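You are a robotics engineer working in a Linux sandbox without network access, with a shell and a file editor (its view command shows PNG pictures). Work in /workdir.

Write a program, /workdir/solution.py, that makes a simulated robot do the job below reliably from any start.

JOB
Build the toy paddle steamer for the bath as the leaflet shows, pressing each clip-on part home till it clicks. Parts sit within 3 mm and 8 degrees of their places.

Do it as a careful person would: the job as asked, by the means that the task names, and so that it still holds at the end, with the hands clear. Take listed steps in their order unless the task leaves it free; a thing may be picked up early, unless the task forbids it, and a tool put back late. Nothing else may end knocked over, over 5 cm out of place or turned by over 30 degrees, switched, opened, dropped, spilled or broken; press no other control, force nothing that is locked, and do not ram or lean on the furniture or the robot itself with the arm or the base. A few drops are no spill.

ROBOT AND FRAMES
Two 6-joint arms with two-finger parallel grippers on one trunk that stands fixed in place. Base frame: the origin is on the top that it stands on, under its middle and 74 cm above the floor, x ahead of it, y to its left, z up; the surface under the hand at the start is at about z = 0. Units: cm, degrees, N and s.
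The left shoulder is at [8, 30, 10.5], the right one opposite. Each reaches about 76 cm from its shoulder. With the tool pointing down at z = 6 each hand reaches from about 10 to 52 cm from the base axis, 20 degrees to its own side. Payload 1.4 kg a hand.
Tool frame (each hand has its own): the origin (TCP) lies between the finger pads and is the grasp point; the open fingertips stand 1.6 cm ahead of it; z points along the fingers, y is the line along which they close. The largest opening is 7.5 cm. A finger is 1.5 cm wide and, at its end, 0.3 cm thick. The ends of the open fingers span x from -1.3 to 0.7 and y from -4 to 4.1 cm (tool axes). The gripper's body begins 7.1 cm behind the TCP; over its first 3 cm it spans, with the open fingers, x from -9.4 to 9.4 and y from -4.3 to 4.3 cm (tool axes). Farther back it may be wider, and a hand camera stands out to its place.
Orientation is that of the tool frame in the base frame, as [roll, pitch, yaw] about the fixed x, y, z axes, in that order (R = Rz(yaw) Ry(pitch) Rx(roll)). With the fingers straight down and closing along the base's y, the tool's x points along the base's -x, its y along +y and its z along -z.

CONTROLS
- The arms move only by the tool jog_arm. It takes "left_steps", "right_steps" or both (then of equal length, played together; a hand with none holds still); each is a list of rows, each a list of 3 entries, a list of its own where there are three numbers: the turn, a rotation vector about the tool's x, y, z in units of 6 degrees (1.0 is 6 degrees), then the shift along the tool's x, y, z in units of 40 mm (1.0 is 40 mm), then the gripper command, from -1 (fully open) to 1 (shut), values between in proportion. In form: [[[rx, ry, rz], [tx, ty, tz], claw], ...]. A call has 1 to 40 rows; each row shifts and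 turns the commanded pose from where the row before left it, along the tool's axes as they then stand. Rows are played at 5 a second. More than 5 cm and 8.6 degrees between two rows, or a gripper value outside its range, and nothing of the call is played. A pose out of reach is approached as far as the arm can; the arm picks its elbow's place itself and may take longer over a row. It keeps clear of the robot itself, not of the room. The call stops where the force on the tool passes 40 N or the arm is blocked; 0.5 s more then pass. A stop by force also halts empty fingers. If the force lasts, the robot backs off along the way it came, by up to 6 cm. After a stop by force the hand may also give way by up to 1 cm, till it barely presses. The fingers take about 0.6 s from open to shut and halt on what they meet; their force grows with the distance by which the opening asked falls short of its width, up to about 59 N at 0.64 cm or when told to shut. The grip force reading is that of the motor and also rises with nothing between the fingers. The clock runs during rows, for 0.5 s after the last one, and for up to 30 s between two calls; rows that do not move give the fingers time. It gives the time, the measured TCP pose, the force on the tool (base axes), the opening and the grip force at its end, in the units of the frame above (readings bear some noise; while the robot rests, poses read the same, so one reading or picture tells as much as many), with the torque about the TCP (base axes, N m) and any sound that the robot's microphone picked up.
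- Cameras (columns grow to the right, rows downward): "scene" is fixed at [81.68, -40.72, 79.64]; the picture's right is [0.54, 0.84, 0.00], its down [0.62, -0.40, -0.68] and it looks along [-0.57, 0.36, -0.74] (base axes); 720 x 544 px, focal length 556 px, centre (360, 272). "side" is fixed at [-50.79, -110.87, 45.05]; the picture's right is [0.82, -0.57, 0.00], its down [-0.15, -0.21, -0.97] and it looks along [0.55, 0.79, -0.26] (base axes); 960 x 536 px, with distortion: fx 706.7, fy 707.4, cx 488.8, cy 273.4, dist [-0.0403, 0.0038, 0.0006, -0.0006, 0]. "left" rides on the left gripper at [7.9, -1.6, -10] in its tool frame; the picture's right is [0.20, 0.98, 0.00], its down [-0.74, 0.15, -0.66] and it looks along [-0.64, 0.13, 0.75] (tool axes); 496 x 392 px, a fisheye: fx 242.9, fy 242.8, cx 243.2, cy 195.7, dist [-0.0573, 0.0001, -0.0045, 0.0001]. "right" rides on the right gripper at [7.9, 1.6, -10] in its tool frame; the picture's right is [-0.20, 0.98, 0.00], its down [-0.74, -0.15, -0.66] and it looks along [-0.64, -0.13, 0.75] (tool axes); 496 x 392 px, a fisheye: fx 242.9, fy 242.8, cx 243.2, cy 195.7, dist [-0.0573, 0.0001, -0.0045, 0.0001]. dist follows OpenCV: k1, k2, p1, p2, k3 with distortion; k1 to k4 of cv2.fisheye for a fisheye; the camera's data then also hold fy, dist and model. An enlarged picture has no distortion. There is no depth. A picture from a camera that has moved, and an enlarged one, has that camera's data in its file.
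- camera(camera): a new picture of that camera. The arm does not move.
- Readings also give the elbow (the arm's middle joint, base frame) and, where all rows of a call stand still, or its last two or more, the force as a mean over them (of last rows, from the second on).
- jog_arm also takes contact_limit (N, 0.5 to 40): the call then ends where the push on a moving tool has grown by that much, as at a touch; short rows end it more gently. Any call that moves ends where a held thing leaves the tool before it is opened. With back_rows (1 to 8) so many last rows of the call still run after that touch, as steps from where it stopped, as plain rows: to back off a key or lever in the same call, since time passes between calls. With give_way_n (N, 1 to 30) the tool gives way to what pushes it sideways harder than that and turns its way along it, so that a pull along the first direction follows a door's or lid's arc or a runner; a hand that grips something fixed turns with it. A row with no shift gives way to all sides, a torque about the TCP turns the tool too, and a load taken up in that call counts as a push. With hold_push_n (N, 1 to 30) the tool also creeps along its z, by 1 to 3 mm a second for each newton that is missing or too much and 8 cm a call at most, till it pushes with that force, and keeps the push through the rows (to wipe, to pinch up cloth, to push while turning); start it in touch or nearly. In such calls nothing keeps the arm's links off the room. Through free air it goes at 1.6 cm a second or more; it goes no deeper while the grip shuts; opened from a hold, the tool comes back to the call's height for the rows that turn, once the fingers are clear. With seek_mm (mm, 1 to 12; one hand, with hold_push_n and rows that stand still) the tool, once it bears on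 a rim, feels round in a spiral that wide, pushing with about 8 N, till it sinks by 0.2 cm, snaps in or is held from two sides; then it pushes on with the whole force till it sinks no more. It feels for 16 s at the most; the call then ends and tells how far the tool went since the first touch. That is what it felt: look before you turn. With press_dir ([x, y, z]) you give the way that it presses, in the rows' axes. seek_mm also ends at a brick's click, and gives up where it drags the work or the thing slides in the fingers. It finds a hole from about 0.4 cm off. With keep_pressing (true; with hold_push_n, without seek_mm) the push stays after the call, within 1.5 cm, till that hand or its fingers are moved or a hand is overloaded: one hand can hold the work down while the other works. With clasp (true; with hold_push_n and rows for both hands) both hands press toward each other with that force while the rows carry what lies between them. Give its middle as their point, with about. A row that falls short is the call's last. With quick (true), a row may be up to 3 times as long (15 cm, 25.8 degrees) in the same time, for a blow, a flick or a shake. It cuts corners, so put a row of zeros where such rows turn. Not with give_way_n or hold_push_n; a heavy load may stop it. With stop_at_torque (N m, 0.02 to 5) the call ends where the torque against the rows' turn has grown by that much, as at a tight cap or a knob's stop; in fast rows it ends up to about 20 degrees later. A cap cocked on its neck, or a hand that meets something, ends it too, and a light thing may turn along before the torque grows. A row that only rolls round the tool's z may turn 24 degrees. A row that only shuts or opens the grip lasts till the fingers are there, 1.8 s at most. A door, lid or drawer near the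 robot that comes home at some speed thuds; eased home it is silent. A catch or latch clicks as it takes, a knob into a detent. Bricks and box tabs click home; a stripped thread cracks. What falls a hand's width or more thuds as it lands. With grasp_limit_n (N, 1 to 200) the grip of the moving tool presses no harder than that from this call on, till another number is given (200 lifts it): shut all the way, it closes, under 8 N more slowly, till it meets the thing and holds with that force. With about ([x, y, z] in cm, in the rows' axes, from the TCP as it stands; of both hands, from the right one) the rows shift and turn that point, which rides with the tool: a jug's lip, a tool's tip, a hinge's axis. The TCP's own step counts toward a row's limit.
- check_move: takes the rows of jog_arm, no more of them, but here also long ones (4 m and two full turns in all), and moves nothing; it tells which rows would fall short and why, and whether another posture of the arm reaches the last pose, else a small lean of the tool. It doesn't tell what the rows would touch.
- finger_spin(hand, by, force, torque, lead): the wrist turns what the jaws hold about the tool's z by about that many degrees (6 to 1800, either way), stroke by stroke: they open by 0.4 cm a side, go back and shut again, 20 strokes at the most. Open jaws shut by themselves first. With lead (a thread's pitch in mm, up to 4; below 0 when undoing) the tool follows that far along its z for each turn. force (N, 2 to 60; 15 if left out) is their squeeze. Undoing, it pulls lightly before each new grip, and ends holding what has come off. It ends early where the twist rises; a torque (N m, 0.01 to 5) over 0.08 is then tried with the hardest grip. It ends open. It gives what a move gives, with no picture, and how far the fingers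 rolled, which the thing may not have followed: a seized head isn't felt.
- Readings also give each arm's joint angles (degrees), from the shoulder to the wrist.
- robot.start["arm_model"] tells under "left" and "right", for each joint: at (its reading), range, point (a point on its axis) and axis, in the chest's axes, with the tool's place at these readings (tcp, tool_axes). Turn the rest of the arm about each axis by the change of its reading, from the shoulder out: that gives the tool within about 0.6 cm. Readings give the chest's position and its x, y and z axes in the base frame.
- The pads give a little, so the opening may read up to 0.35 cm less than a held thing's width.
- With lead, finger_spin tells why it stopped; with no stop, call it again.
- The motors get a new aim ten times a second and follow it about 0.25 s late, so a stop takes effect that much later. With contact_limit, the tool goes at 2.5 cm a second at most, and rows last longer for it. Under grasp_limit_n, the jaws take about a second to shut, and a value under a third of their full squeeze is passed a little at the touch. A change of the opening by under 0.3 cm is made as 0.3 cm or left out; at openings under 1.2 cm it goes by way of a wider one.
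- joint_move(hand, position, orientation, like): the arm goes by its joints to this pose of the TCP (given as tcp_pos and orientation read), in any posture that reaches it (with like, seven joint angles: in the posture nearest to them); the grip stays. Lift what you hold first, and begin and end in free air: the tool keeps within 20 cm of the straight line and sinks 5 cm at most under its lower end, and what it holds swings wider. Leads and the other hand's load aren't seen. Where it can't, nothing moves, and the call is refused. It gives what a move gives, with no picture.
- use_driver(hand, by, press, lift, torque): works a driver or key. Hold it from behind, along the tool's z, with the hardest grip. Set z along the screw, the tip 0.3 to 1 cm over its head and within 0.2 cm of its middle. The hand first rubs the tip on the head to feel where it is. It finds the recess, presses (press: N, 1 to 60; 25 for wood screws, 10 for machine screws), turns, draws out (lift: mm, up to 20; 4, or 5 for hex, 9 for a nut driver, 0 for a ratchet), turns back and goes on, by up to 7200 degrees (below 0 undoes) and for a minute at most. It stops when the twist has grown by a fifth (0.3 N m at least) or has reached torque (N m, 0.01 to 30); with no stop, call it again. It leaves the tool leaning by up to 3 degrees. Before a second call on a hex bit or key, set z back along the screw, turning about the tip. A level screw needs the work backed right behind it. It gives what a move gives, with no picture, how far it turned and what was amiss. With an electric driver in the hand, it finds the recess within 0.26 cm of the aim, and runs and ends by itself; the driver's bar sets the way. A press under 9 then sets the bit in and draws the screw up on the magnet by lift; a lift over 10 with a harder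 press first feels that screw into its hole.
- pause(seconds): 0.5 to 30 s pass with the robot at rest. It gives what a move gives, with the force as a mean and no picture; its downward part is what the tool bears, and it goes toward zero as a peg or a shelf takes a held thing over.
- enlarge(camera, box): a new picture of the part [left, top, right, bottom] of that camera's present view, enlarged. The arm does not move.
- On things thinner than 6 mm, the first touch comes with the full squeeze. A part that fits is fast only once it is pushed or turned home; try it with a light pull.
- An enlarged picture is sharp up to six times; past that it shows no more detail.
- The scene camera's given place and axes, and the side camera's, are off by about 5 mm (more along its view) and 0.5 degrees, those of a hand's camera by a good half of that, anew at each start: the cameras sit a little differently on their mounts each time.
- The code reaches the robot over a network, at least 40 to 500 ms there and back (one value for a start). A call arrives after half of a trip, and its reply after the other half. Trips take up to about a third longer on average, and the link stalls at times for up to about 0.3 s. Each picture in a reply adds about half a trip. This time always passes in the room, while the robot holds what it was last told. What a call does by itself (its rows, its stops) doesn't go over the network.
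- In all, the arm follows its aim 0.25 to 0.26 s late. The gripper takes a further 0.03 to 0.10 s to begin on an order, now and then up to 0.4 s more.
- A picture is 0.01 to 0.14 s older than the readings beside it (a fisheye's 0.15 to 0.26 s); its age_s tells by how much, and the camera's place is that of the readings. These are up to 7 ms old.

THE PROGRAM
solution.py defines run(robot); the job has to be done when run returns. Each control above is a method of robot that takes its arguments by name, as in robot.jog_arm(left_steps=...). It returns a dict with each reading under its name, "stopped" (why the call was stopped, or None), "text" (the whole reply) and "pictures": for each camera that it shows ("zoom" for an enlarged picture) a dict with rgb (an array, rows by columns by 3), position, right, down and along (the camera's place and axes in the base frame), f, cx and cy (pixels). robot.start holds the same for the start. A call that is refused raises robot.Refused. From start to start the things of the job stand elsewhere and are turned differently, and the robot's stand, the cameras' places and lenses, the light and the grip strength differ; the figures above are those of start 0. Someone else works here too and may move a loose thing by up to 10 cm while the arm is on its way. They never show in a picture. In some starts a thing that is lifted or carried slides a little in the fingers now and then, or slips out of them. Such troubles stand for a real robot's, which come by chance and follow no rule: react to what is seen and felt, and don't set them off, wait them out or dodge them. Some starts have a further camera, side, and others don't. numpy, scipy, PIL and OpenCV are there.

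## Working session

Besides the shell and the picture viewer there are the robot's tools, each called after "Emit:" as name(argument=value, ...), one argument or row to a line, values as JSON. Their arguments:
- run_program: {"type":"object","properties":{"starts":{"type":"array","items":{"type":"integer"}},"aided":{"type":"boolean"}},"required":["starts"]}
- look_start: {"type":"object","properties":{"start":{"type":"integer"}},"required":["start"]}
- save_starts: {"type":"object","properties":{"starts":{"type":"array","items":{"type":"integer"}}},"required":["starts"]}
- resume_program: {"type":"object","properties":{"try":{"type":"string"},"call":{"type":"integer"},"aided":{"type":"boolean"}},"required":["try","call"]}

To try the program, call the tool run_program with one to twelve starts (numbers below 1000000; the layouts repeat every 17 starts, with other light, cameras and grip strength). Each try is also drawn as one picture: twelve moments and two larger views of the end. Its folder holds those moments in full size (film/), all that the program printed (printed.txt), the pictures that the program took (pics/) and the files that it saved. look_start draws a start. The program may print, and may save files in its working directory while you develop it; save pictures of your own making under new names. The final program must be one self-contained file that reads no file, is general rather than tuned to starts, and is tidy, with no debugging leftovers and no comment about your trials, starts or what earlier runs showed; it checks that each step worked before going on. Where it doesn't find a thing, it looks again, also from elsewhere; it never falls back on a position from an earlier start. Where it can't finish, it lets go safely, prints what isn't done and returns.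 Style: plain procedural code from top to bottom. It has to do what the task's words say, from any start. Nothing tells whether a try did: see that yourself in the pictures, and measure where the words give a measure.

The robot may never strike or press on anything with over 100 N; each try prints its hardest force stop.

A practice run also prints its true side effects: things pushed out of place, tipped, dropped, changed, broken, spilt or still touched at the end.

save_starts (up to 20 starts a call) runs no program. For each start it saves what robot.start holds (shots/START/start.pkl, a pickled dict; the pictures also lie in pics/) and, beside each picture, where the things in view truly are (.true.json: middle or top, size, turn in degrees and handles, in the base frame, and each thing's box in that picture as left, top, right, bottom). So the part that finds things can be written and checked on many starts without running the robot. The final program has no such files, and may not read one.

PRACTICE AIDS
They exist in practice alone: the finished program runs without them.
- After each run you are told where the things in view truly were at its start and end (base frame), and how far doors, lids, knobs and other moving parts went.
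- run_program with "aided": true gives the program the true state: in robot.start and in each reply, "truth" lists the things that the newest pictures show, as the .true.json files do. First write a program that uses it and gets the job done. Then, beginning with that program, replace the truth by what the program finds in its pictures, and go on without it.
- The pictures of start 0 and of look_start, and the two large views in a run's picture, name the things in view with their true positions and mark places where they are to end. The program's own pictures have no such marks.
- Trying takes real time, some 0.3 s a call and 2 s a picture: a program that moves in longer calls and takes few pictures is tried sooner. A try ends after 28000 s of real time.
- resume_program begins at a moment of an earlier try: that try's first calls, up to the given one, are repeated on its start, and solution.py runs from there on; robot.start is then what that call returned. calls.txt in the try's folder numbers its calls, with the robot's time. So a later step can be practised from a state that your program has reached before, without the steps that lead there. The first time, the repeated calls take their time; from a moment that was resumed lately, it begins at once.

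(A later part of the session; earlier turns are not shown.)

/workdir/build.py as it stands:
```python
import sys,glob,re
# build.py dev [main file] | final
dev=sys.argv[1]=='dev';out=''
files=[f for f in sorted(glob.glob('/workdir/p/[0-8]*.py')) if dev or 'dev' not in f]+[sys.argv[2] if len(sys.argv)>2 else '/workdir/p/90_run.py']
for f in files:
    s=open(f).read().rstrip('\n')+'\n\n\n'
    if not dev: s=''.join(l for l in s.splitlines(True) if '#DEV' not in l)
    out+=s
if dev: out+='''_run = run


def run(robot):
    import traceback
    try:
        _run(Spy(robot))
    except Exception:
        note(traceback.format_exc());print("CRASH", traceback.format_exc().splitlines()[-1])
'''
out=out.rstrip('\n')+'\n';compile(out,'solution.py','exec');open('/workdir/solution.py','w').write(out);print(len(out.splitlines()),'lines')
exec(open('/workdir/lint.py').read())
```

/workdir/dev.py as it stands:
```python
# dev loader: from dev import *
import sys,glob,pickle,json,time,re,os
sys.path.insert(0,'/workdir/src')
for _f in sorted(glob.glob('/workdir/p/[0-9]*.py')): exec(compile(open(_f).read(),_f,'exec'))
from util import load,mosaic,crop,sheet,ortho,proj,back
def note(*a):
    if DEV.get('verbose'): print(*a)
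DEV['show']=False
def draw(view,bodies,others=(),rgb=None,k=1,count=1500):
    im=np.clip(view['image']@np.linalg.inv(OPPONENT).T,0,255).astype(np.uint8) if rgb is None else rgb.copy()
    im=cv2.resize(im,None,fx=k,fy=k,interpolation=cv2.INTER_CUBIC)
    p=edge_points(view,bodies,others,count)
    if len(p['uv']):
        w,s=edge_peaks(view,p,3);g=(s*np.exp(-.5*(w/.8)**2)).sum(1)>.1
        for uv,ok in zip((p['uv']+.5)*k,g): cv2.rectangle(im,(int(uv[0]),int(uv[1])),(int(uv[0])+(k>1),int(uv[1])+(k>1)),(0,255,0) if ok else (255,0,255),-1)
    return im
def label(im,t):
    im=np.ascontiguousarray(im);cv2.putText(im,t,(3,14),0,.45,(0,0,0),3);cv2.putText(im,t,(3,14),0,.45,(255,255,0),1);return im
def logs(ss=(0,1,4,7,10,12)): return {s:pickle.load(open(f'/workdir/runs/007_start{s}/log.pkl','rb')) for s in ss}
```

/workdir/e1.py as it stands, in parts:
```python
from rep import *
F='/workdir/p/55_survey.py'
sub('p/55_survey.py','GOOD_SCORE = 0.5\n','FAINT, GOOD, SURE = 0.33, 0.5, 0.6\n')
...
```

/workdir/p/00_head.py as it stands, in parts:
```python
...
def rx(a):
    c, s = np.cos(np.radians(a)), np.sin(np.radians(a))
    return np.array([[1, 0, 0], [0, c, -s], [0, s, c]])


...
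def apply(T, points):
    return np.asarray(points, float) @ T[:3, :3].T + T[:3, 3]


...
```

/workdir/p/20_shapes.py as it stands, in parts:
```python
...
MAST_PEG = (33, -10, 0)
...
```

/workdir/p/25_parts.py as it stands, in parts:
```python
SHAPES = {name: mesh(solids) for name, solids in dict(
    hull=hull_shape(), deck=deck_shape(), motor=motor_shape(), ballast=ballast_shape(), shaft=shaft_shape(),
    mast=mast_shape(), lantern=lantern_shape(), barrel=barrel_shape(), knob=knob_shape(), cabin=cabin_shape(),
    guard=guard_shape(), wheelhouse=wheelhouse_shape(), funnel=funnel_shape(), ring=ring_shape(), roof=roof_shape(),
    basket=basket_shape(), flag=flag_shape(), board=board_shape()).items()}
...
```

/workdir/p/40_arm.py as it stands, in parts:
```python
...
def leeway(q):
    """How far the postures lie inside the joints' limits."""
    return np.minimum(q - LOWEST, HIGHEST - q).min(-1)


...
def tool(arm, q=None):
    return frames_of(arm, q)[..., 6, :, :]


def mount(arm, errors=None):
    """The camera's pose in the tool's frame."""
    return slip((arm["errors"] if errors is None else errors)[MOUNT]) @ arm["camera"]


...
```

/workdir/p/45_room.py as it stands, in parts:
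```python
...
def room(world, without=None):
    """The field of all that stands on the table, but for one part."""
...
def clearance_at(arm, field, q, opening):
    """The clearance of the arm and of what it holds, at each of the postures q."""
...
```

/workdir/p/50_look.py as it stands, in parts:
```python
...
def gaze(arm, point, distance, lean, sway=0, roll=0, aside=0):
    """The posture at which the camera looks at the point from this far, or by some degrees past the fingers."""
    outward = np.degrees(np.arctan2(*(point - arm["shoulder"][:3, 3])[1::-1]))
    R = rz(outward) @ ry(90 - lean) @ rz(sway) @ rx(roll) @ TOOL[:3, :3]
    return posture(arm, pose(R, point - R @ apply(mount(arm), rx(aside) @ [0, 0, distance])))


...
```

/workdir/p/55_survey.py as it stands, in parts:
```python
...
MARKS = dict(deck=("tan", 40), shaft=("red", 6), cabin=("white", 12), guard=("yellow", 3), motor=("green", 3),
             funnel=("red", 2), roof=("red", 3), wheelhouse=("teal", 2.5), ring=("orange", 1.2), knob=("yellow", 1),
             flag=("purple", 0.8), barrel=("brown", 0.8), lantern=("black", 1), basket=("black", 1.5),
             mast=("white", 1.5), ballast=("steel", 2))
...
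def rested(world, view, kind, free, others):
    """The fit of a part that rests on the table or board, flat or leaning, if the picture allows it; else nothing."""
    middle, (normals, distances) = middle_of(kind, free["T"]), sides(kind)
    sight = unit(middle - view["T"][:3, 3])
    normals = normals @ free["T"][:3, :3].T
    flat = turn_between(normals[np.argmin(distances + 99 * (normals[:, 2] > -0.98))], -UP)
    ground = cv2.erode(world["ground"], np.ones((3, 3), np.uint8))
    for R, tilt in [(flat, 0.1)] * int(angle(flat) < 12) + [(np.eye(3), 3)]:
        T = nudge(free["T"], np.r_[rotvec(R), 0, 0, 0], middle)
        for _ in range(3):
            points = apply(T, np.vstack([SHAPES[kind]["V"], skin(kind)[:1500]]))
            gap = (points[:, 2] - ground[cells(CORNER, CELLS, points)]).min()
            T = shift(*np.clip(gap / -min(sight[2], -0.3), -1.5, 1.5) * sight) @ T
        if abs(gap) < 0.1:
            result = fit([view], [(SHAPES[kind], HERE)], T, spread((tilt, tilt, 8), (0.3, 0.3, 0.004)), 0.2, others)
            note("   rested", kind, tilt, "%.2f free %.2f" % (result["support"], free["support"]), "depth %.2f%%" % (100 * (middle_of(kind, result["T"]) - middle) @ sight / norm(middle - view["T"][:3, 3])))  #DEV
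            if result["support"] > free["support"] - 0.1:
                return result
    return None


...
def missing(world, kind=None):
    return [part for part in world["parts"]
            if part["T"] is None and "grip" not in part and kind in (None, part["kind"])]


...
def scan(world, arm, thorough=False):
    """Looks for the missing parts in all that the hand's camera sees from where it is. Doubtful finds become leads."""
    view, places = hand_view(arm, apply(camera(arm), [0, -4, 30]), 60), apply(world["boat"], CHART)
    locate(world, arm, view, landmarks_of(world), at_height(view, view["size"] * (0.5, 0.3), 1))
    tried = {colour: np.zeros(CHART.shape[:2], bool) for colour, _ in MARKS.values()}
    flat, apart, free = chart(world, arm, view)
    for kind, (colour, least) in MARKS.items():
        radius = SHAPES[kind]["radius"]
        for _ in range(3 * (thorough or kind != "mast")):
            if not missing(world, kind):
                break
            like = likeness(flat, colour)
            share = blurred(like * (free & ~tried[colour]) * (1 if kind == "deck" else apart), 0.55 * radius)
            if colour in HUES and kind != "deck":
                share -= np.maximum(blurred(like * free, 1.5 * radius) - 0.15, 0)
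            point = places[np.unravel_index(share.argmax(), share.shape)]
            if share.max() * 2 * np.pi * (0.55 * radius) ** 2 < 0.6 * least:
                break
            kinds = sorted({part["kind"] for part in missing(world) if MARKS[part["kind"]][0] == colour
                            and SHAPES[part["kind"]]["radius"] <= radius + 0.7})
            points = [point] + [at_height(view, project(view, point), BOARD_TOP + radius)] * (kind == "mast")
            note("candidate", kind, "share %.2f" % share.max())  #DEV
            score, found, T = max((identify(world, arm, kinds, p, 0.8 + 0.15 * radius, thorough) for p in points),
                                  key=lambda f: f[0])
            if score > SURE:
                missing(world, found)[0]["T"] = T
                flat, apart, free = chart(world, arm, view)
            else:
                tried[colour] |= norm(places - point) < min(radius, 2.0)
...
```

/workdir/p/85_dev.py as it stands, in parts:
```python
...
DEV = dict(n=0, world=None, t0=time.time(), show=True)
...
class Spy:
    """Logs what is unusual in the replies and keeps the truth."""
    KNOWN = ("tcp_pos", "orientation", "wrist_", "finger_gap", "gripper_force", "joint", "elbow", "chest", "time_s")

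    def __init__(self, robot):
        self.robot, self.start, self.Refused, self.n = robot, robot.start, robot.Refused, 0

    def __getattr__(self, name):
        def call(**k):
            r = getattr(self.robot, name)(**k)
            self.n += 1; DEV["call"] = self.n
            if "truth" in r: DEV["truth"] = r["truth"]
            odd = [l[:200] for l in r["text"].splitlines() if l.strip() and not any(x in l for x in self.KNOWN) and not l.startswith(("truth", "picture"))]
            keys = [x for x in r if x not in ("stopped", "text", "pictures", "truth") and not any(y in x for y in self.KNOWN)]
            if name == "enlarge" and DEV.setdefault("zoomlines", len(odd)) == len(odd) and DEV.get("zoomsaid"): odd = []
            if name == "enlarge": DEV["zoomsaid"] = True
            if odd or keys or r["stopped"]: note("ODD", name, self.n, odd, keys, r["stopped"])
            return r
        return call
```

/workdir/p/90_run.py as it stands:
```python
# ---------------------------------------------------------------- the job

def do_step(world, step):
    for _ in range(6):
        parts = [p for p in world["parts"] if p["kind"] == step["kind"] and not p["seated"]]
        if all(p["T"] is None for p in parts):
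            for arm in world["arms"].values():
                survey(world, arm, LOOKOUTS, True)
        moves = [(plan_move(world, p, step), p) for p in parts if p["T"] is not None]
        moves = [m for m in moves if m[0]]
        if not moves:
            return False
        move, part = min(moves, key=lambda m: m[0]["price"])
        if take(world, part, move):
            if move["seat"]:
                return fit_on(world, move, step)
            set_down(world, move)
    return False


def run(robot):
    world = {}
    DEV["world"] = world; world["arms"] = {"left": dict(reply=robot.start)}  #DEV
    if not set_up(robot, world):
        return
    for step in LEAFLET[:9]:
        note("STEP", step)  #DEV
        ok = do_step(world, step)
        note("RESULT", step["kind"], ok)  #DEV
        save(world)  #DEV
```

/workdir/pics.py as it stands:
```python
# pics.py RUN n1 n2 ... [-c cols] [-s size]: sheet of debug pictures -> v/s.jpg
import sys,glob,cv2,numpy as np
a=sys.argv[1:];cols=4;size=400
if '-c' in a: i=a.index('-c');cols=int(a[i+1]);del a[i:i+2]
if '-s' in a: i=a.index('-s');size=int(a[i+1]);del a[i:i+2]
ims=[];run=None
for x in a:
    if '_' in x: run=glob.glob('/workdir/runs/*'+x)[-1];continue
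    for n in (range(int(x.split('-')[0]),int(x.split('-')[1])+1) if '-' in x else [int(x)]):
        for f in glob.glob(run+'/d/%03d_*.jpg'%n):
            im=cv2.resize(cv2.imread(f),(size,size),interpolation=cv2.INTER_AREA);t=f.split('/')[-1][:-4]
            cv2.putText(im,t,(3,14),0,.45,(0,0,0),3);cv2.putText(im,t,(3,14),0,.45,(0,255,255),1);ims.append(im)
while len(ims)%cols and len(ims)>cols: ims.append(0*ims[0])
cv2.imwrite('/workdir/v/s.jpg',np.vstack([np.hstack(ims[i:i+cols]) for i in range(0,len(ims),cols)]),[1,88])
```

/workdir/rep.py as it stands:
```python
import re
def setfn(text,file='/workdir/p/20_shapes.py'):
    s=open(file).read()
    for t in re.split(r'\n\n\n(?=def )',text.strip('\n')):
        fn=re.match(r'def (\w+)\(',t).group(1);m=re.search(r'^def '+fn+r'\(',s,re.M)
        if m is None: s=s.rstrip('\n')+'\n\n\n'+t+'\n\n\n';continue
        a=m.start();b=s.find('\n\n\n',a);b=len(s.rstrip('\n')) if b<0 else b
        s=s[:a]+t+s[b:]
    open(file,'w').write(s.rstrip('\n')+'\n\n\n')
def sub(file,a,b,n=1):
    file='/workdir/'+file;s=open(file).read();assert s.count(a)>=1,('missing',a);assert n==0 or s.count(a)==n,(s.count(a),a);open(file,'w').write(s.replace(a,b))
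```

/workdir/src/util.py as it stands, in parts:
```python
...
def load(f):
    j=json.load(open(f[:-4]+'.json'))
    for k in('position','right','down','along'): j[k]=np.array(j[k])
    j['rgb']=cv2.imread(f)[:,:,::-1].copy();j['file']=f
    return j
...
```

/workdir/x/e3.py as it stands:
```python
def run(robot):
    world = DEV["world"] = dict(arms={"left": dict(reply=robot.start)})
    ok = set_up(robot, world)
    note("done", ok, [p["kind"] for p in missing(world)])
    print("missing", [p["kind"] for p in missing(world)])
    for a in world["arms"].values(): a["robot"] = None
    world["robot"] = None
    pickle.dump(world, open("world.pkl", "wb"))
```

```bash
cd /workdir; python - <<'E'
from rep import *
sub('p/85_dev.py','"chest", "time_s")','"chest", "time_s", "of its own")')
sub('p/85_dev.py','''            if name == "enlarge" and DEV.setdefault("zoomlines", len(odd)) == len(odd) and DEV.get("zoomsaid"): odd = []
            if name == "enlarge": DEV["zoomsaid"] = True
''','')
sub('p/55_survey.py','''        for _ in range(3 * (thorough or kind != "mast")):
            if not missing(world, kind):
                break
''','''        for _ in range(3):
            wanted = {part["kind"] for part in missing(world) if thorough or part["kind"] != "mast"}
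            if kind not in wanted:
                break
''')
sub('p/55_survey.py','''            kinds = sorted({part["kind"] for part in missing(world) if MARKS[part["kind"]][0] == colour
                            and SHAPES[part["kind"]]["radius"] <= radius + 0.7})
            points''','''            kinds = sorted(k for k in wanted if MARKS[k][0] == colour and SHAPES[k]["radius"] <= radius + 0.7)
            points''')
E
python build.py dev x/e3.py
```

```text
1952 lines
unused ['json', 'fit_on', 'plan_move', 'set_down', 'sys', 'save']
```

Emit:
run_program(
  starts=[0,1,2,3,4,5,6,7,8],
)

```text
start 0: the program ran to its end; ended at 22 s after 21 calls; force stops 0; side effects: none; picture: runs/018_start0/film.png
truly, at the start (base frame, cm): ballast weight middle [45.0, 27.9, 2.1], turned 72.0 degrees; clockwork motor middle [39.2, 23.4, 3.6], turned 88.0 degrees; paddle shaft middle [38.4, 13.4, 3.5], turned -90.0 degrees; boat deck middle [16.9, -7.8, 1.9], turned -97.0 degrees; life ring middle [15.2, 23.1, 0.4], turned 155.0 degrees; life ring middle [19.9, 8.4, 1.3], turned 30.0 degrees; cargo barrel middle [38.0, 33.7, 0.8], turned 1.0 degrees; lookout basket middle [10.6, 14.1, 0.8], turned -42.0 degrees; winding knob middle [34.3, 22.8, 1.5], turned 138.0 degrees; boat cabin middle [40.0, -31.1, 2.9], turned -90.0 degrees; paddle guard middle [26.4, -29.5, 2.4], turned -90.0 degrees; boat funnel middle [43.5, -23.3, 1.9], turned 44.0 degrees; paddle guard middle [20.5, -36.0, 2.1], turned 71.0 degrees; boat funnel middle [45.8, -36.0, 1.8], turned -117.0 degrees; wheelhouse middle [24.9, -49.4, 1.3], turned 92.0 degrees; wheelhouse roof middle [31.4, -46.8, 1.4], turned -131.0 degrees
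truly, at the end (base frame, cm): ballast weight middle [45.0, 27.9, 2.1], turned 72.0 degrees; clockwork motor middle [39.2, 23.4, 3.6], turned 88.0 degrees; paddle shaft middle [38.4, 13.4, 3.5], turned -90.0 degrees; boat deck middle [16.9, -7.8, 1.9], turned -97.0 degrees; life ring middle [15.2, 23.1, 0.4], turned 155.0 degrees; life ring middle [19.9, 8.4, 1.3], turned 30.0 degrees; cargo barrel middle [38.0, 33.7, 0.8], turned 1.0 degrees; lookout basket middle [10.6, 14.1, 0.8], turned -42.0 degrees; winding knob middle [34.3, 22.8, 1.5], turned 138.0 degrees; boat cabin middle [40.0, -31.1, 2.9], turned -90.0 degrees; paddle guard middle [26.4, -29.5, 2.4], turned -90.0 degrees; boat funnel middle [43.5, -23.3, 1.9], turned 44.0 degrees; paddle guard middle [20.5, -36.0, 2.1], turned 71.0 degrees; boat funnel middle [45.8, -36.0, 1.8], turned -117.0 degrees; wheelhouse middle [24.9, -49.4, 1.3], turned 92.0 degrees; wheelhouse roof middle [31.4, -46.8, 1.4], turned -131.0 degrees
missing []

start 1: the program ran to its end; ended at 94 s after 76 calls; force stops 0; side effects: none; picture: runs/018_start1/film.png
truly, at the start (base frame, cm): ballast weight middle [53.1, 30.9, 1.6], turned 6.0 degrees; clockwork motor middle [45.8, 34.0, 3.2], turned -34.0 degrees; paddle shaft middle [36.5, 11.6, 3.5], turned 64.0 degrees; boat deck middle [28.6, -7.5, 2.5], turned -90.0 degrees; life ring middle [24.3, 10.4, 1.3], turned 78.0 degrees; life ring middle [23.7, 34.9, 0.4], turned 81.0 degrees; cargo barrel middle [45.7, 24.6, 2.2], turned -96.0 degrees; lookout basket middle [29.3, 26.6, 1.7], turned 14.0 degrees; winding knob middle [38.7, 25.1, 1.5], turned -37.0 degrees; boat cabin middle [47.4, -30.0, 2.9], turned -90.0 degrees; paddle guard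 middle [32.1, -31.6, 2.1], turned -136.0 degrees; boat funnel middle [40.8, -23.1, 1.9], turned 90.0 degrees; paddle guard middle [16.1, -12.7, 1.2], turned -92.0 degrees; boat funnel middle [48.3, -50.5, 1.0], turned 79.0 degrees; wheelhouse middle [42.3, -47.0, 2.1], turned 29.0 degrees; wheelhouse roof middle [31.2, -24.0, 1.7], turned 91.0 degrees
truly, at the end (base frame, cm): ballast weight middle [53.1, 30.9, 1.6], turned 6.0 degrees; clockwork motor middle [45.8, 34.0, 3.2], turned -34.0 degrees; paddle shaft middle [36.5, 11.6, 3.5], turned 64.0 degrees; boat deck middle [28.6, -7.5, 2.5], turned -90.0 degrees; life ring middle [24.3, 10.4, 1.3], turned 78.0 degrees; life ring middle [23.7, 34.9, 0.4], turned 81.0 degrees; cargo barrel middle [45.7, 24.6, 2.2], turned -96.0 degrees; lookout basket middle [29.3, 26.6, 1.7], turned 14.0 degrees; winding knob middle [38.7, 25.1, 1.5], turned -37.0 degrees; boat cabin middle [47.4, -30.0, 2.9], turned -90.0 degrees; paddle guard middle [32.1, -31.6, 2.1], turned -136.0 degrees; boat funnel middle [40.8, -23.1, 1.9], turned 90.0 degrees; paddle guard middle [16.1, -12.7, 1.2], turned -92.0 degrees; boat funnel middle [48.3, -50.5, 1.0], turned 79.0 degrees; wheelhouse middle [42.3, -47.0, 2.1], turned 29.0 degrees; wheelhouse roof middle [31.2, -24.0, 1.7], turned 91.0 degrees
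CRASH ValueError: min() iterable argument is empty

start 2: the program ran to its end; ended at 26 s after 21 calls; force stops 0; side effects: none; picture: runs/018_start2/film.png
truly, at the start (base frame, cm): ballast weight middle [36.2, 13.4, 2.1], turned -67.0 degrees; clockwork motor middle [46.0, 23.6, 3.2], turned -37.0 degrees; paddle shaft middle [43.4, 3.4, 3.5], turned -90.0 degrees; boat deck middle [28.6, -17.5, 2.5], turned -90.0 degrees; life ring middle [21.0, 18.2, 1.1], turned -104.0 degrees; life ring middle [22.3, 3.1, 1.3], turned -160.0 degrees; cargo barrel middle [45.8, 10.8, 2.2], turned -62.0 degrees; lookout basket middle [29.6, -1.3, 1.7], turned -46.0 degrees; winding knob middle [52.4, 8.8, 0.8], turned -38.0 degrees; boat cabin middle [47.2, -43.9, 2.9], turned 7.0 degrees; paddle guard middle [31.8, -42.2, 2.1], turned 51.0 degrees; boat funnel middle [40.8, -32.7, 1.9], turned 82.0 degrees; paddle guard middle [21.3, -41.9, 2.1], turned 146.0 degrees; boat funnel middle [38.9, -46.9, 1.9], turned 19.0 degrees; wheelhouse middle [50.8, -53.3, 2.4], turned 91.0 degrees; wheelhouse roof middle [37.4, -55.2, 1.7], turned 143.0 degrees
truly, at the end (base frame, cm): ballast weight middle [36.2, 13.4, 2.1], turned -67.0 degrees; clockwork motor middle [46.0, 23.6, 3.2], turned -37.0 degrees; paddle shaft middle [43.4, 3.4, 3.5], turned -90.0 degrees; boat deck middle [28.6, -17.5, 2.5], turned -90.0 degrees; life ring middle [21.0, 18.2, 1.1], turned -104.0 degrees; life ring middle [22.3, 3.1, 1.3], turned -160.0 degrees; cargo barrel middle [45.8, 10.8, 2.2], turned -62.0 degrees; lookout basket middle [29.6, -1.3, 1.7], turned -46.0 degrees; winding knob middle [52.4, 8.8, 0.8], turned -38.0 degrees; boat cabin middle [47.2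, -43.9, 2.9], turned 7.0 degrees; paddle guard middle [31.8, -42.2, 2.1], turned 51.0 degrees; boat funnel middle [40.8, -32.7, 1.9], turned 82.0 degrees; paddle guard middle [21.3, -41.9, 2.1], turned 146.0 degrees; boat funnel middle [38.9, -46.9, 1.9], turned 19.0 degrees; wheelhouse middle [50.8, -53.3, 2.4], turned 91.0 degrees; wheelhouse roof middle [37.4, -55.2, 1.7], turned 143.0 degrees
missing []

start 3: the program ran to its end; ended at 98 s after 91 calls; force stops 0; side effects: none; picture: runs/018_start3/film.png
truly, at the start (base frame, cm): ballast weight middle [38.9, 33.0, 2.1], turned 57.0 degrees; clockwork motor middle [53.8, 27.6, 3.1], turned 14.0 degrees; paddle shaft middle [35.8, 14.9, 3.5], turned -98.0 degrees; boat deck middle [28.6, -2.5, 2.5], turned -90.0 degrees; life ring middle [31.0, 33.5, 1.3], turned -64.0 degrees; life ring middle [28.9, 26.5, 1.3], turned -120.0 degrees; cargo barrel middle [45.6, 21.9, 2.2], turned 139.0 degrees; lookout basket middle [15.4, 16.1, 0.8], turned -97.0 degrees; winding knob middle [43.9, 28.3, 1.5], turned 51.0 degrees; boat cabin middle [47.4, -25.0, 2.9], turned -90.0 degrees; paddle guard middle [31.4, -24.5, 2.4], turned -90.0 degrees; boat funnel middle [39.4, -22.0, 3.2], turned -90.0 degrees; paddle guard middle [23.9, -39.0, 2.1], turned 22.0 degrees; boat funnel middle [36.2, -34.1, 1.9], turned 70.0 degrees; wheelhouse middle [53.0, -26.6, 1.5], turned -176.0 degrees; wheelhouse roof middle [41.3, -36.4, 1.7], turned 101.0 degrees
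truly, at the end (base frame, cm): ballast weight middle [38.9, 33.0, 2.1], turned 57.0 degrees; clockwork motor middle [53.8, 27.6, 3.1], turned 14.0 degrees; paddle shaft middle [35.8, 14.9, 3.5], turned -98.0 degrees; boat deck middle [28.6, -2.5, 2.5], turned -90.0 degrees; life ring middle [31.0, 33.5, 1.3], turned -64.0 degrees; life ring middle [28.9, 26.5, 1.3], turned -120.0 degrees; cargo barrel middle [45.6, 21.9, 2.2], turned 139.0 degrees; lookout basket middle [15.4, 16.1, 0.8], turned -97.0 degrees; winding knob middle [43.9, 28.3, 1.5], turned 51.0 degrees; boat cabin middle [47.4, -25.0, 2.9], turned -90.0 degrees; paddle guard middle [31.4, -24.5, 2.4], turned -90.0 degrees; boat funnel middle [39.4, -22.0, 3.2], turned -90.0 degrees; paddle guard middle [23.9, -39.0, 2.1], turned 22.0 degrees; boat funnel middle [36.2, -34.1, 1.9], turned 70.0 degrees; wheelhouse middle [53.0, -26.6, 1.5], turned -176.0 degrees; wheelhouse roof middle [41.3, -36.4, 1.7], turned 101.0 degrees
CRASH ValueError: min() iterable argument is empty

start 4: the program ran to its end; ended at 89 s after 82 calls; force stops 0; side effects: none; picture: runs/018_start4/film.png
truly, at the start (base frame, cm): ballast weight middle [32.5, 15.8, 2.1], turned 106.0 degrees; clockwork motor middle [47.3, 28.6, 3.6], turned 102.0 degrees; paddle shaft middle [43.4, 13.4, 3.5], turned -90.0 degrees; boat deck middle [28.6, -7.5, 2.5], turned -90.0 degrees; life ring middle [16.5, 7.7, 0.4], turned 96.0 degrees; life ring middle [10.0, 16.0, 0.4], turned 135.0 degrees; cargo barrel middle [52.5, 17.4, 1.3], turned -107.0 degrees; lookout basket middle [27.3, 31.3, 1.7], turned 3.0 degrees; winding knob middle [38.3, 26.5, 1.5], turned -157.0 degrees; boat cabin middle [47.6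, -33.1, 2.9], turned 79.0 degrees; paddle guard middle [36.3, -36.2, 2.1], turned 179.0 degrees; boat funnel middle [50.0, -18.0, 1.9], turned 164.0 degrees; paddle guard middle [17.1, -19.4, 1.2], turned 140.0 degrees; boat funnel middle [45.2, -43.7, 1.9], turned -33.0 degrees; wheelhouse middle [50.6, -42.6, 2.4], turned 161.0 degrees; wheelhouse roof middle [31.9, -24.6, 1.7], turned 23.0 degrees
truly, at the end (base frame, cm): ballast weight middle [32.5, 15.8, 2.1], turned 106.0 degrees; clockwork motor middle [47.3, 28.6, 3.6], turned 102.0 degrees; paddle shaft middle [43.4, 13.4, 3.5], turned -90.0 degrees; boat deck middle [28.6, -7.5, 2.5], turned -90.0 degrees; life ring middle [16.5, 7.7, 0.4], turned 96.0 degrees; life ring middle [10.0, 16.0, 0.4], turned 135.0 degrees; cargo barrel middle [52.5, 17.4, 1.3], turned -107.0 degrees; lookout basket middle [27.3, 31.3, 1.7], turned 3.0 degrees; winding knob middle [38.3, 26.5, 1.5], turned -157.0 degrees; boat cabin middle [47.6, -33.1, 2.9], turned 79.0 degrees; paddle guard middle [36.3, -36.2, 2.1], turned 179.0 degrees; boat funnel middle [50.0, -18.0, 1.9], turned 164.0 degrees; paddle guard middle [17.1, -19.4, 1.2], turned 140.0 degrees; boat funnel middle [45.2, -43.7, 1.9], turned -33.0 degrees; wheelhouse middle [50.6, -42.6, 2.4], turned 161.0 degrees; wheelhouse roof middle [31.9, -24.6, 1.7], turned 23.0 degrees
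CRASH ValueError: min() iterable argument is empty

start 5: the program ran to its end; ended at 127 s after 131 calls; force stops 0; side effects: none; picture: runs/018_start5/film.png
truly, at the start (base frame, cm): ballast weight middle [50.5, 44.9, 1.3], turned 90.0 degrees; clockwork motor middle [35.9, 37.5, 3.6], turned -28.0 degrees; paddle shaft middle [43.4, 23.4, 3.5], turned -90.0 degrees; boat deck middle [20.6, 2.1, 1.6], turned -169.0 degrees; life ring middle [29.9, 19.7, 1.3], turned -135.0 degrees; life ring middle [32.4, 45.9, 0.4], turned 63.0 degrees; cargo barrel middle [50.1, 34.2, 2.2], turned -108.0 degrees; lookout basket middle [19.9, 18.1, 0.8], turned 86.0 degrees; winding knob middle [43.3, 38.9, 1.5], turned 175.0 degrees; boat cabin middle [40.3, -23.6, 2.9], turned -46.0 degrees; paddle guard middle [30.4, -11.8, 2.1], turned -173.0 degrees; boat funnel middle [41.2, -14.8, 1.9], turned 23.0 degrees; paddle guard middle [15.3, -14.1, 1.2], turned -172.0 degrees; boat funnel middle [34.3, -39.0, 1.0], turned -101.0 degrees; wheelhouse middle [52.8, -28.9, 1.5], turned 2.0 degrees; wheelhouse roof middle [44.0, -36.6, 1.5], turned 76.0 degrees
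truly, at the end (base frame, cm): ballast weight middle [50.5, 44.9, 1.3], turned 90.0 degrees; clockwork motor middle [35.9, 37.5, 3.6], turned -28.0 degrees; paddle shaft middle [43.4, 23.4, 3.5], turned -90.0 degrees; boat deck middle [20.6, 2.1, 1.6], turned -169.0 degrees; life ring middle [29.9, 19.7, 1.3], turned -135.0 degrees; life ring middle [32.4, 45.9, 0.4], turned 63.0 degrees; cargo barrel middle [50.1, 34.2, 2.2], turned -108.0 degrees; lookout basket middle [19.9, 18.1, 0.8], turned 86.0 degrees; winding knob middle [43.3, 38.9, 1.5], turned 175.0 degrees; boat cabin middle [40.3, -23.6, 2.9], turned -46.0 degrees; paddle guard middle [30.4, -11.8, 2.1], turned -173.0 degrees; boat funnel middle [41.2, -14.8, 1.9], turned 23.0 degrees; paddle guard middle [15.3, -14.1, 1.2], turned -172.0 degrees; boat funnel middle [34.3, -39.0, 1.0], turned -101.0 degrees; wheelhouse middle [52.8, -28.9, 1.5], turned 2.0 degrees; wheelhouse roof middle [44.0, -36.6, 1.5], turned 76.0 degrees
CRASH ValueError: min() iterable argument is empty

start 6: the program ran to its end; ended at 78 s after 71 calls; force stops 0; side effects: none; picture: runs/018_start6/film.png
truly, at the start (base frame, cm): ballast weight middle [52.9, 28.9, 1.6], turned 93.0 degrees; clockwork motor middle [34.8, 33.9, 3.2], turned -136.0 degrees; paddle shaft middle [43.4, 13.4, 3.5], turned -90.0 degrees; boat deck middle [22.0, -8.7, 1.9], turned 53.0 degrees; life ring middle [4.5, 10.0, 0.4], turned -27.0 degrees; life ring middle [20.9, 35.2, 0.4], turned -154.0 degrees; cargo barrel middle [47.0, 26.8, 2.2], turned 165.0 degrees; lookout basket middle [31.3, 12.4, 1.7], turned 66.0 degrees; winding knob middle [40.6, 30.5, 1.5], turned -33.0 degrees; boat cabin middle [47.4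, -30.0, 2.9], turned -90.0 degrees; paddle guard middle [37.2, -29.0, 2.1], turned -165.0 degrees; boat funnel middle [39.9, -23.8, 1.9], turned -28.0 degrees; paddle guard middle [25.9, -39.5, 2.1], turned 97.0 degrees; boat funnel middle [42.5, -50.2, 1.0], turned 131.0 degrees; wheelhouse middle [49.6, -45.6, 2.4], turned 134.0 degrees; wheelhouse roof middle [37.7, -36.3, 1.7], turned 157.0 degrees
truly, at the end (base frame, cm): ballast weight middle [52.9, 28.9, 1.6], turned 93.0 degrees; clockwork motor middle [34.8, 33.9, 3.2], turned -136.0 degrees; paddle shaft middle [43.4, 13.4, 3.5], turned -90.0 degrees; boat deck middle [22.0, -8.7, 1.9], turned 53.0 degrees; life ring middle [4.5, 10.0, 0.4], turned -27.0 degrees; life ring middle [20.9, 35.2, 0.4], turned -154.0 degrees; cargo barrel middle [47.0, 26.8, 2.2], turned 165.0 degrees; lookout basket middle [31.3, 12.4, 1.7], turned 66.0 degrees; winding knob middle [40.6, 30.5, 1.5], turned -33.0 degrees; boat cabin middle [47.4, -30.0, 2.9], turned -90.0 degrees; paddle guard middle [37.2, -29.0, 2.1], turned -165.0 degrees; boat funnel middle [39.9, -23.8, 1.9], turned -28.0 degrees; paddle guard middle [25.9, -39.5, 2.1], turned 97.0 degrees; boat funnel middle [42.5, -50.2, 1.0], turned 131.0 degrees; wheelhouse middle [49.6, -45.6, 2.4], turned 134.0 degrees; wheelhouse roof middle [37.7, -36.3, 1.7], turned 157.0 degrees
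CRASH ValueError: min() iterable argument is empty

start 7: the program ran to its end; ended at 90 s after 106 calls; force stops 0; side effects: none; picture: runs/018_start7/film.png
truly, at the start (base frame, cm): ballast weight middle [53.9, 38.0, 1.3], turned -56.0 degrees; clockwork motor middle [47.4, 26.0, 3.6], turned -90.0 degrees; paddle shaft middle [43.4, 18.4, 3.5], turned -90.0 degrees; boat deck middle [28.6, -2.5, 2.5], turned -90.0 degrees; life ring middle [28.8, 26.9, 1.3], turned -35.0 degrees; life ring middle [29.2, 41.8, 0.4], turned -105.0 degrees; cargo barrel middle [36.8, 29.6, 2.2], turned 142.0 degrees; lookout basket middle [14.4, 16.1, 0.8], turned -161.0 degrees; winding knob middle [38.2, 34.9, 1.5], turned -87.0 degrees; boat cabin middle [47.4, -25.0, 2.9], turned -90.0 degrees; paddle guard middle [31.4, -24.5, 2.4], turned -90.0 degrees; boat funnel middle [42.0, -24.9, 1.9], turned -80.0 degrees; paddle guard middle [16.2, -4.9, 1.2], turned 85.0 degrees; boat funnel middle [40.6, -34.5, 1.9], turned 22.0 degrees; wheelhouse middle [36.7, -40.4, 2.4], turned 48.0 degrees; wheelhouse roof middle [49.8, -42.3, 1.3], turned 49.0 degrees
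truly, at the end (base frame, cm): ballast weight middle [53.9, 38.0, 1.3], turned -56.0 degrees; clockwork motor middle [47.4, 26.0, 3.6], turned -90.0 degrees; paddle shaft middle [43.4, 18.4, 3.5], turned -90.0 degrees; boat deck middle [28.6, -2.5, 2.5], turned -90.0 degrees; life ring middle [28.8, 26.9, 1.3], turned -35.0 degrees; life ring middle [29.2, 41.8, 0.4], turned -105.0 degrees; cargo barrel middle [36.8, 29.6, 2.2], turned 142.0 degrees; lookout basket middle [14.4, 16.1, 0.8], turned -161.0 degrees; winding knob middle [38.2, 34.9, 1.5], turned -87.0 degrees; boat cabin middle [47.4, -25.0, 2.9], turned -90.0 degrees; paddle guard middle [31.4, -24.5, 2.4], turned -90.0 degrees; boat funnel middle [42.0, -24.9, 1.9], turned -80.0 degrees; paddle guard middle [16.2, -4.9, 1.2], turned 85.0 degrees; boat funnel middle [40.6, -34.5, 1.9], turned 22.0 degrees; wheelhouse middle [36.7, -40.4, 2.4], turned 48.0 degrees; wheelhouse roof middle [49.8, -42.3, 1.3], turned 49.0 degrees
CRASH ValueError: min() iterable argument is empty

start 8: the program ran to its end; ended at 78 s after 75 calls; force stops 0; side effects: none; picture: runs/018_start8/film.png
truly, at the start (base frame, cm): ballast weight middle [44.3, 24.9, 2.1], turned 60.0 degrees; clockwork motor middle [53.8, 25.0, 2.7], turned -103.0 degrees; paddle shaft middle [43.4, 13.4, 3.5], turned -90.0 degrees; boat deck middle [22.1, -4.1, 1.7], turned 148.0 degrees; life ring middle [21.0, 6.4, 1.1], turned 143.0 degrees; life ring middle [28.1, 34.8, 0.4], turned 142.0 degrees; cargo barrel middle [39.9, 23.3, 2.2], turned -176.0 degrees; lookout basket middle [19.8, 31.3, 0.8], turned 180.0 degrees; winding knob middle [50.2, 34.2, 0.6], turned -30.0 degrees; boat cabin middle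 [37.4, -39.8, 2.9], turned 89.0 degrees; paddle guard middle [31.4, -29.5, 2.4], turned -90.0 degrees; boat funnel middle [39.4, -27.0, 3.2], turned -90.0 degrees; paddle guard middle [21.9, -24.2, 2.1], turned -66.0 degrees; boat funnel middle [36.5, -31.6, 1.9], turned -4.0 degrees; wheelhouse middle [50.0, -38.0, 2.4], turned 106.0 degrees; wheelhouse roof middle [50.0, -46.8, 1.4], turned 178.0 degrees
truly, at the end (base frame, cm): ballast weight middle [44.3, 24.9, 2.1], turned 60.0 degrees; clockwork motor middle [53.8, 25.0, 2.7], turned -103.0 degrees; paddle shaft middle [43.4, 13.4, 3.5], turned -90.0 degrees; boat deck middle [22.1, -4.1, 1.7], turned 148.0 degrees; life ring middle [21.0, 6.4, 1.1], turned 143.0 degrees; life ring middle [28.1, 34.8, 0.4], turned 142.0 degrees; cargo barrel middle [39.9, 23.3, 2.2], turned -176.0 degrees; lookout basket middle [19.8, 31.3, 0.8], turned 180.0 degrees; winding knob middle [50.2, 34.2, 0.6], turned -30.0 degrees; boat cabin middle [37.4, -39.8, 2.9], turned 89.0 degrees; paddle guard middle [31.4, -29.5, 2.4], turned -90.0 degrees; boat funnel middle [39.4, -27.0, 3.2], turned -90.0 degrees; paddle guard middle [21.9, -24.2, 2.1], turned -66.0 degrees; boat funnel middle [36.5, -31.6, 1.9], turned -4.0 degrees; wheelhouse middle [50.0, -38.0, 2.4], turned 106.0 degrees; wheelhouse roof middle [50.0, -46.8, 1.4], turned 178.0 degrees
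CRASH ValueError: min() iterable argument is empty
```

```bash
cd /workdir; cat runs/018_start0/log.txt | grep -v " pic " | cut -c1-160; cat runs/018_start2/log.txt | grep -v " pic " | cut -c1-160; cat > t16.py <<'E'
from dev import *
w=pickle.load(open('runs/017_start4/world.pkl','rb'))
point=apply(w["boat"], MAST_PEG + SHAPES["mast"]["middle"]);size=4.6
field=room(w)
for arm in w['arms'].values():
  for aside in (20,-20):
    turns = [(lean, sway, roll) for lean in (5, 15, 30, 45) for sway in (-25, 0, 25) for roll in range(-100, 101, 50)]
    q = np.array([gaze(arm, point, far + size, *turn, aside) for turn in turns for far in (20, 25, 30)])
    print(arm['hand'],aside,(leeway(q)>3).sum(),(tool(arm, q)[:, 2, 3] > 13).sum(), apply(mount(arm), rx(aside) @ [0, 0, 25]))
    q=q[leeway(q)>3]
    if len(q):print(np.sort(clearance_at(arm,field,q,0)).round(1)[::5])
E
python t16.py; python pics.py 018_start0 1-7 018_start2 1-8 -c 5 -s 330
```

```text
   6.9 #4 c0 mount left 0.67 [ 0.01  0.22 -0.24]
   6.9 #6 c1 hull 0.49 0.60
   6.9 #6 c1 locate left reach 1.20 support 0.31 n 651 [ 3.26 -3.22 -0.96] [-0.37 -0.1   0.62] chi 5.5
  10.3 #9 c2 hull 0.58 0.72
  10.3 #9 c2 locate left reach 1.20 support 0.67 n 703 [ -2.27  -0.23 174.29] [-0.71 -1.39  0.49] chi 4432.0
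  12.8 #12 c2 hull 0.70 0.76
  12.8 #12 c2 locate left reach 1.20 support 0.51 n 583 [ -3.56   1.19 173.14] [-0.37 -2.15  0.85] chi 4045.9
  15.8 #15 c2 hull 0.61 0.74
  15.8 #15 c2 locate left reach 1.20 support 0.70 n 727 [ -1.4   -1.6  174.32] [-1.09 -0.93 -0.01] chi 4785.4
  18.9 #18 c2 hull 0.64 0.76
  18.9 #18 c3 locate left reach 1.20 support 0.62 n 598 [ -2.11   2.37 173.91] [-0.46 -2.61  1.14] chi 4291.1
  21.7 #21 c3 hull 0.46 0.58
  21.7 #21 c3 done False []
   8.5 #4 c0 mount left 0.70 [-0.45  0.31  0.55]
   8.5 #6 c1 hull 0.63 0.70
   8.5 #6 c1 locate left reach 1.20 support 0.32 n 357 [-8.13 18.15  5.2 ] [ 3.85 -2.68  3.03] chi 148.1
  12.2 #9 c2 hull 0.31 0.54
  15.2 #12 c2 hull 0.44 0.57
  18.5 #15 c2 hull 0.58 0.70
  18.5 #15 c2 locate left reach 1.20 support 0.68 n 730 [  0.65   1.18 144.31] [ 0.22 -2.99  0.56] chi 3959.2
  22.2 #18 c2 hull 0.67 0.72
  22.2 #18 c2 locate left reach 1.20 support 0.66 n 482 [  1.13   1.56 144.15] [-0.08 -2.82  0.27] chi 3607.7
  25.5 #21 c2 hull 0.38 0.51
  25.5 #21 c2 done False []
left 20 10 80 [-0.9   0.05 13.53]
[1.6 1.6]
left -20 28 6 [-13.52   2.65   2.29]
[-11.8  -7.8  -5.4  -2.6  -0.6   1.6]
right 20 60 180 [-0.97  0.03 13.55]
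[-1.8  1.6  1.6  1.6  1.6  1.6  1.6  1.6  1.6  1.6  1.6  1.6]
right -20 102 32 [-13.57  -2.64   2.3 ]
[-14.8 -10.6  -5.4  -4.   -2.7  -2.1  -1.5  -0.4  -0.    0.3   1.1   1.6   1.6   1.6   1.6   1.6   1.6   1.6   1.6   1.6   1.6]
```

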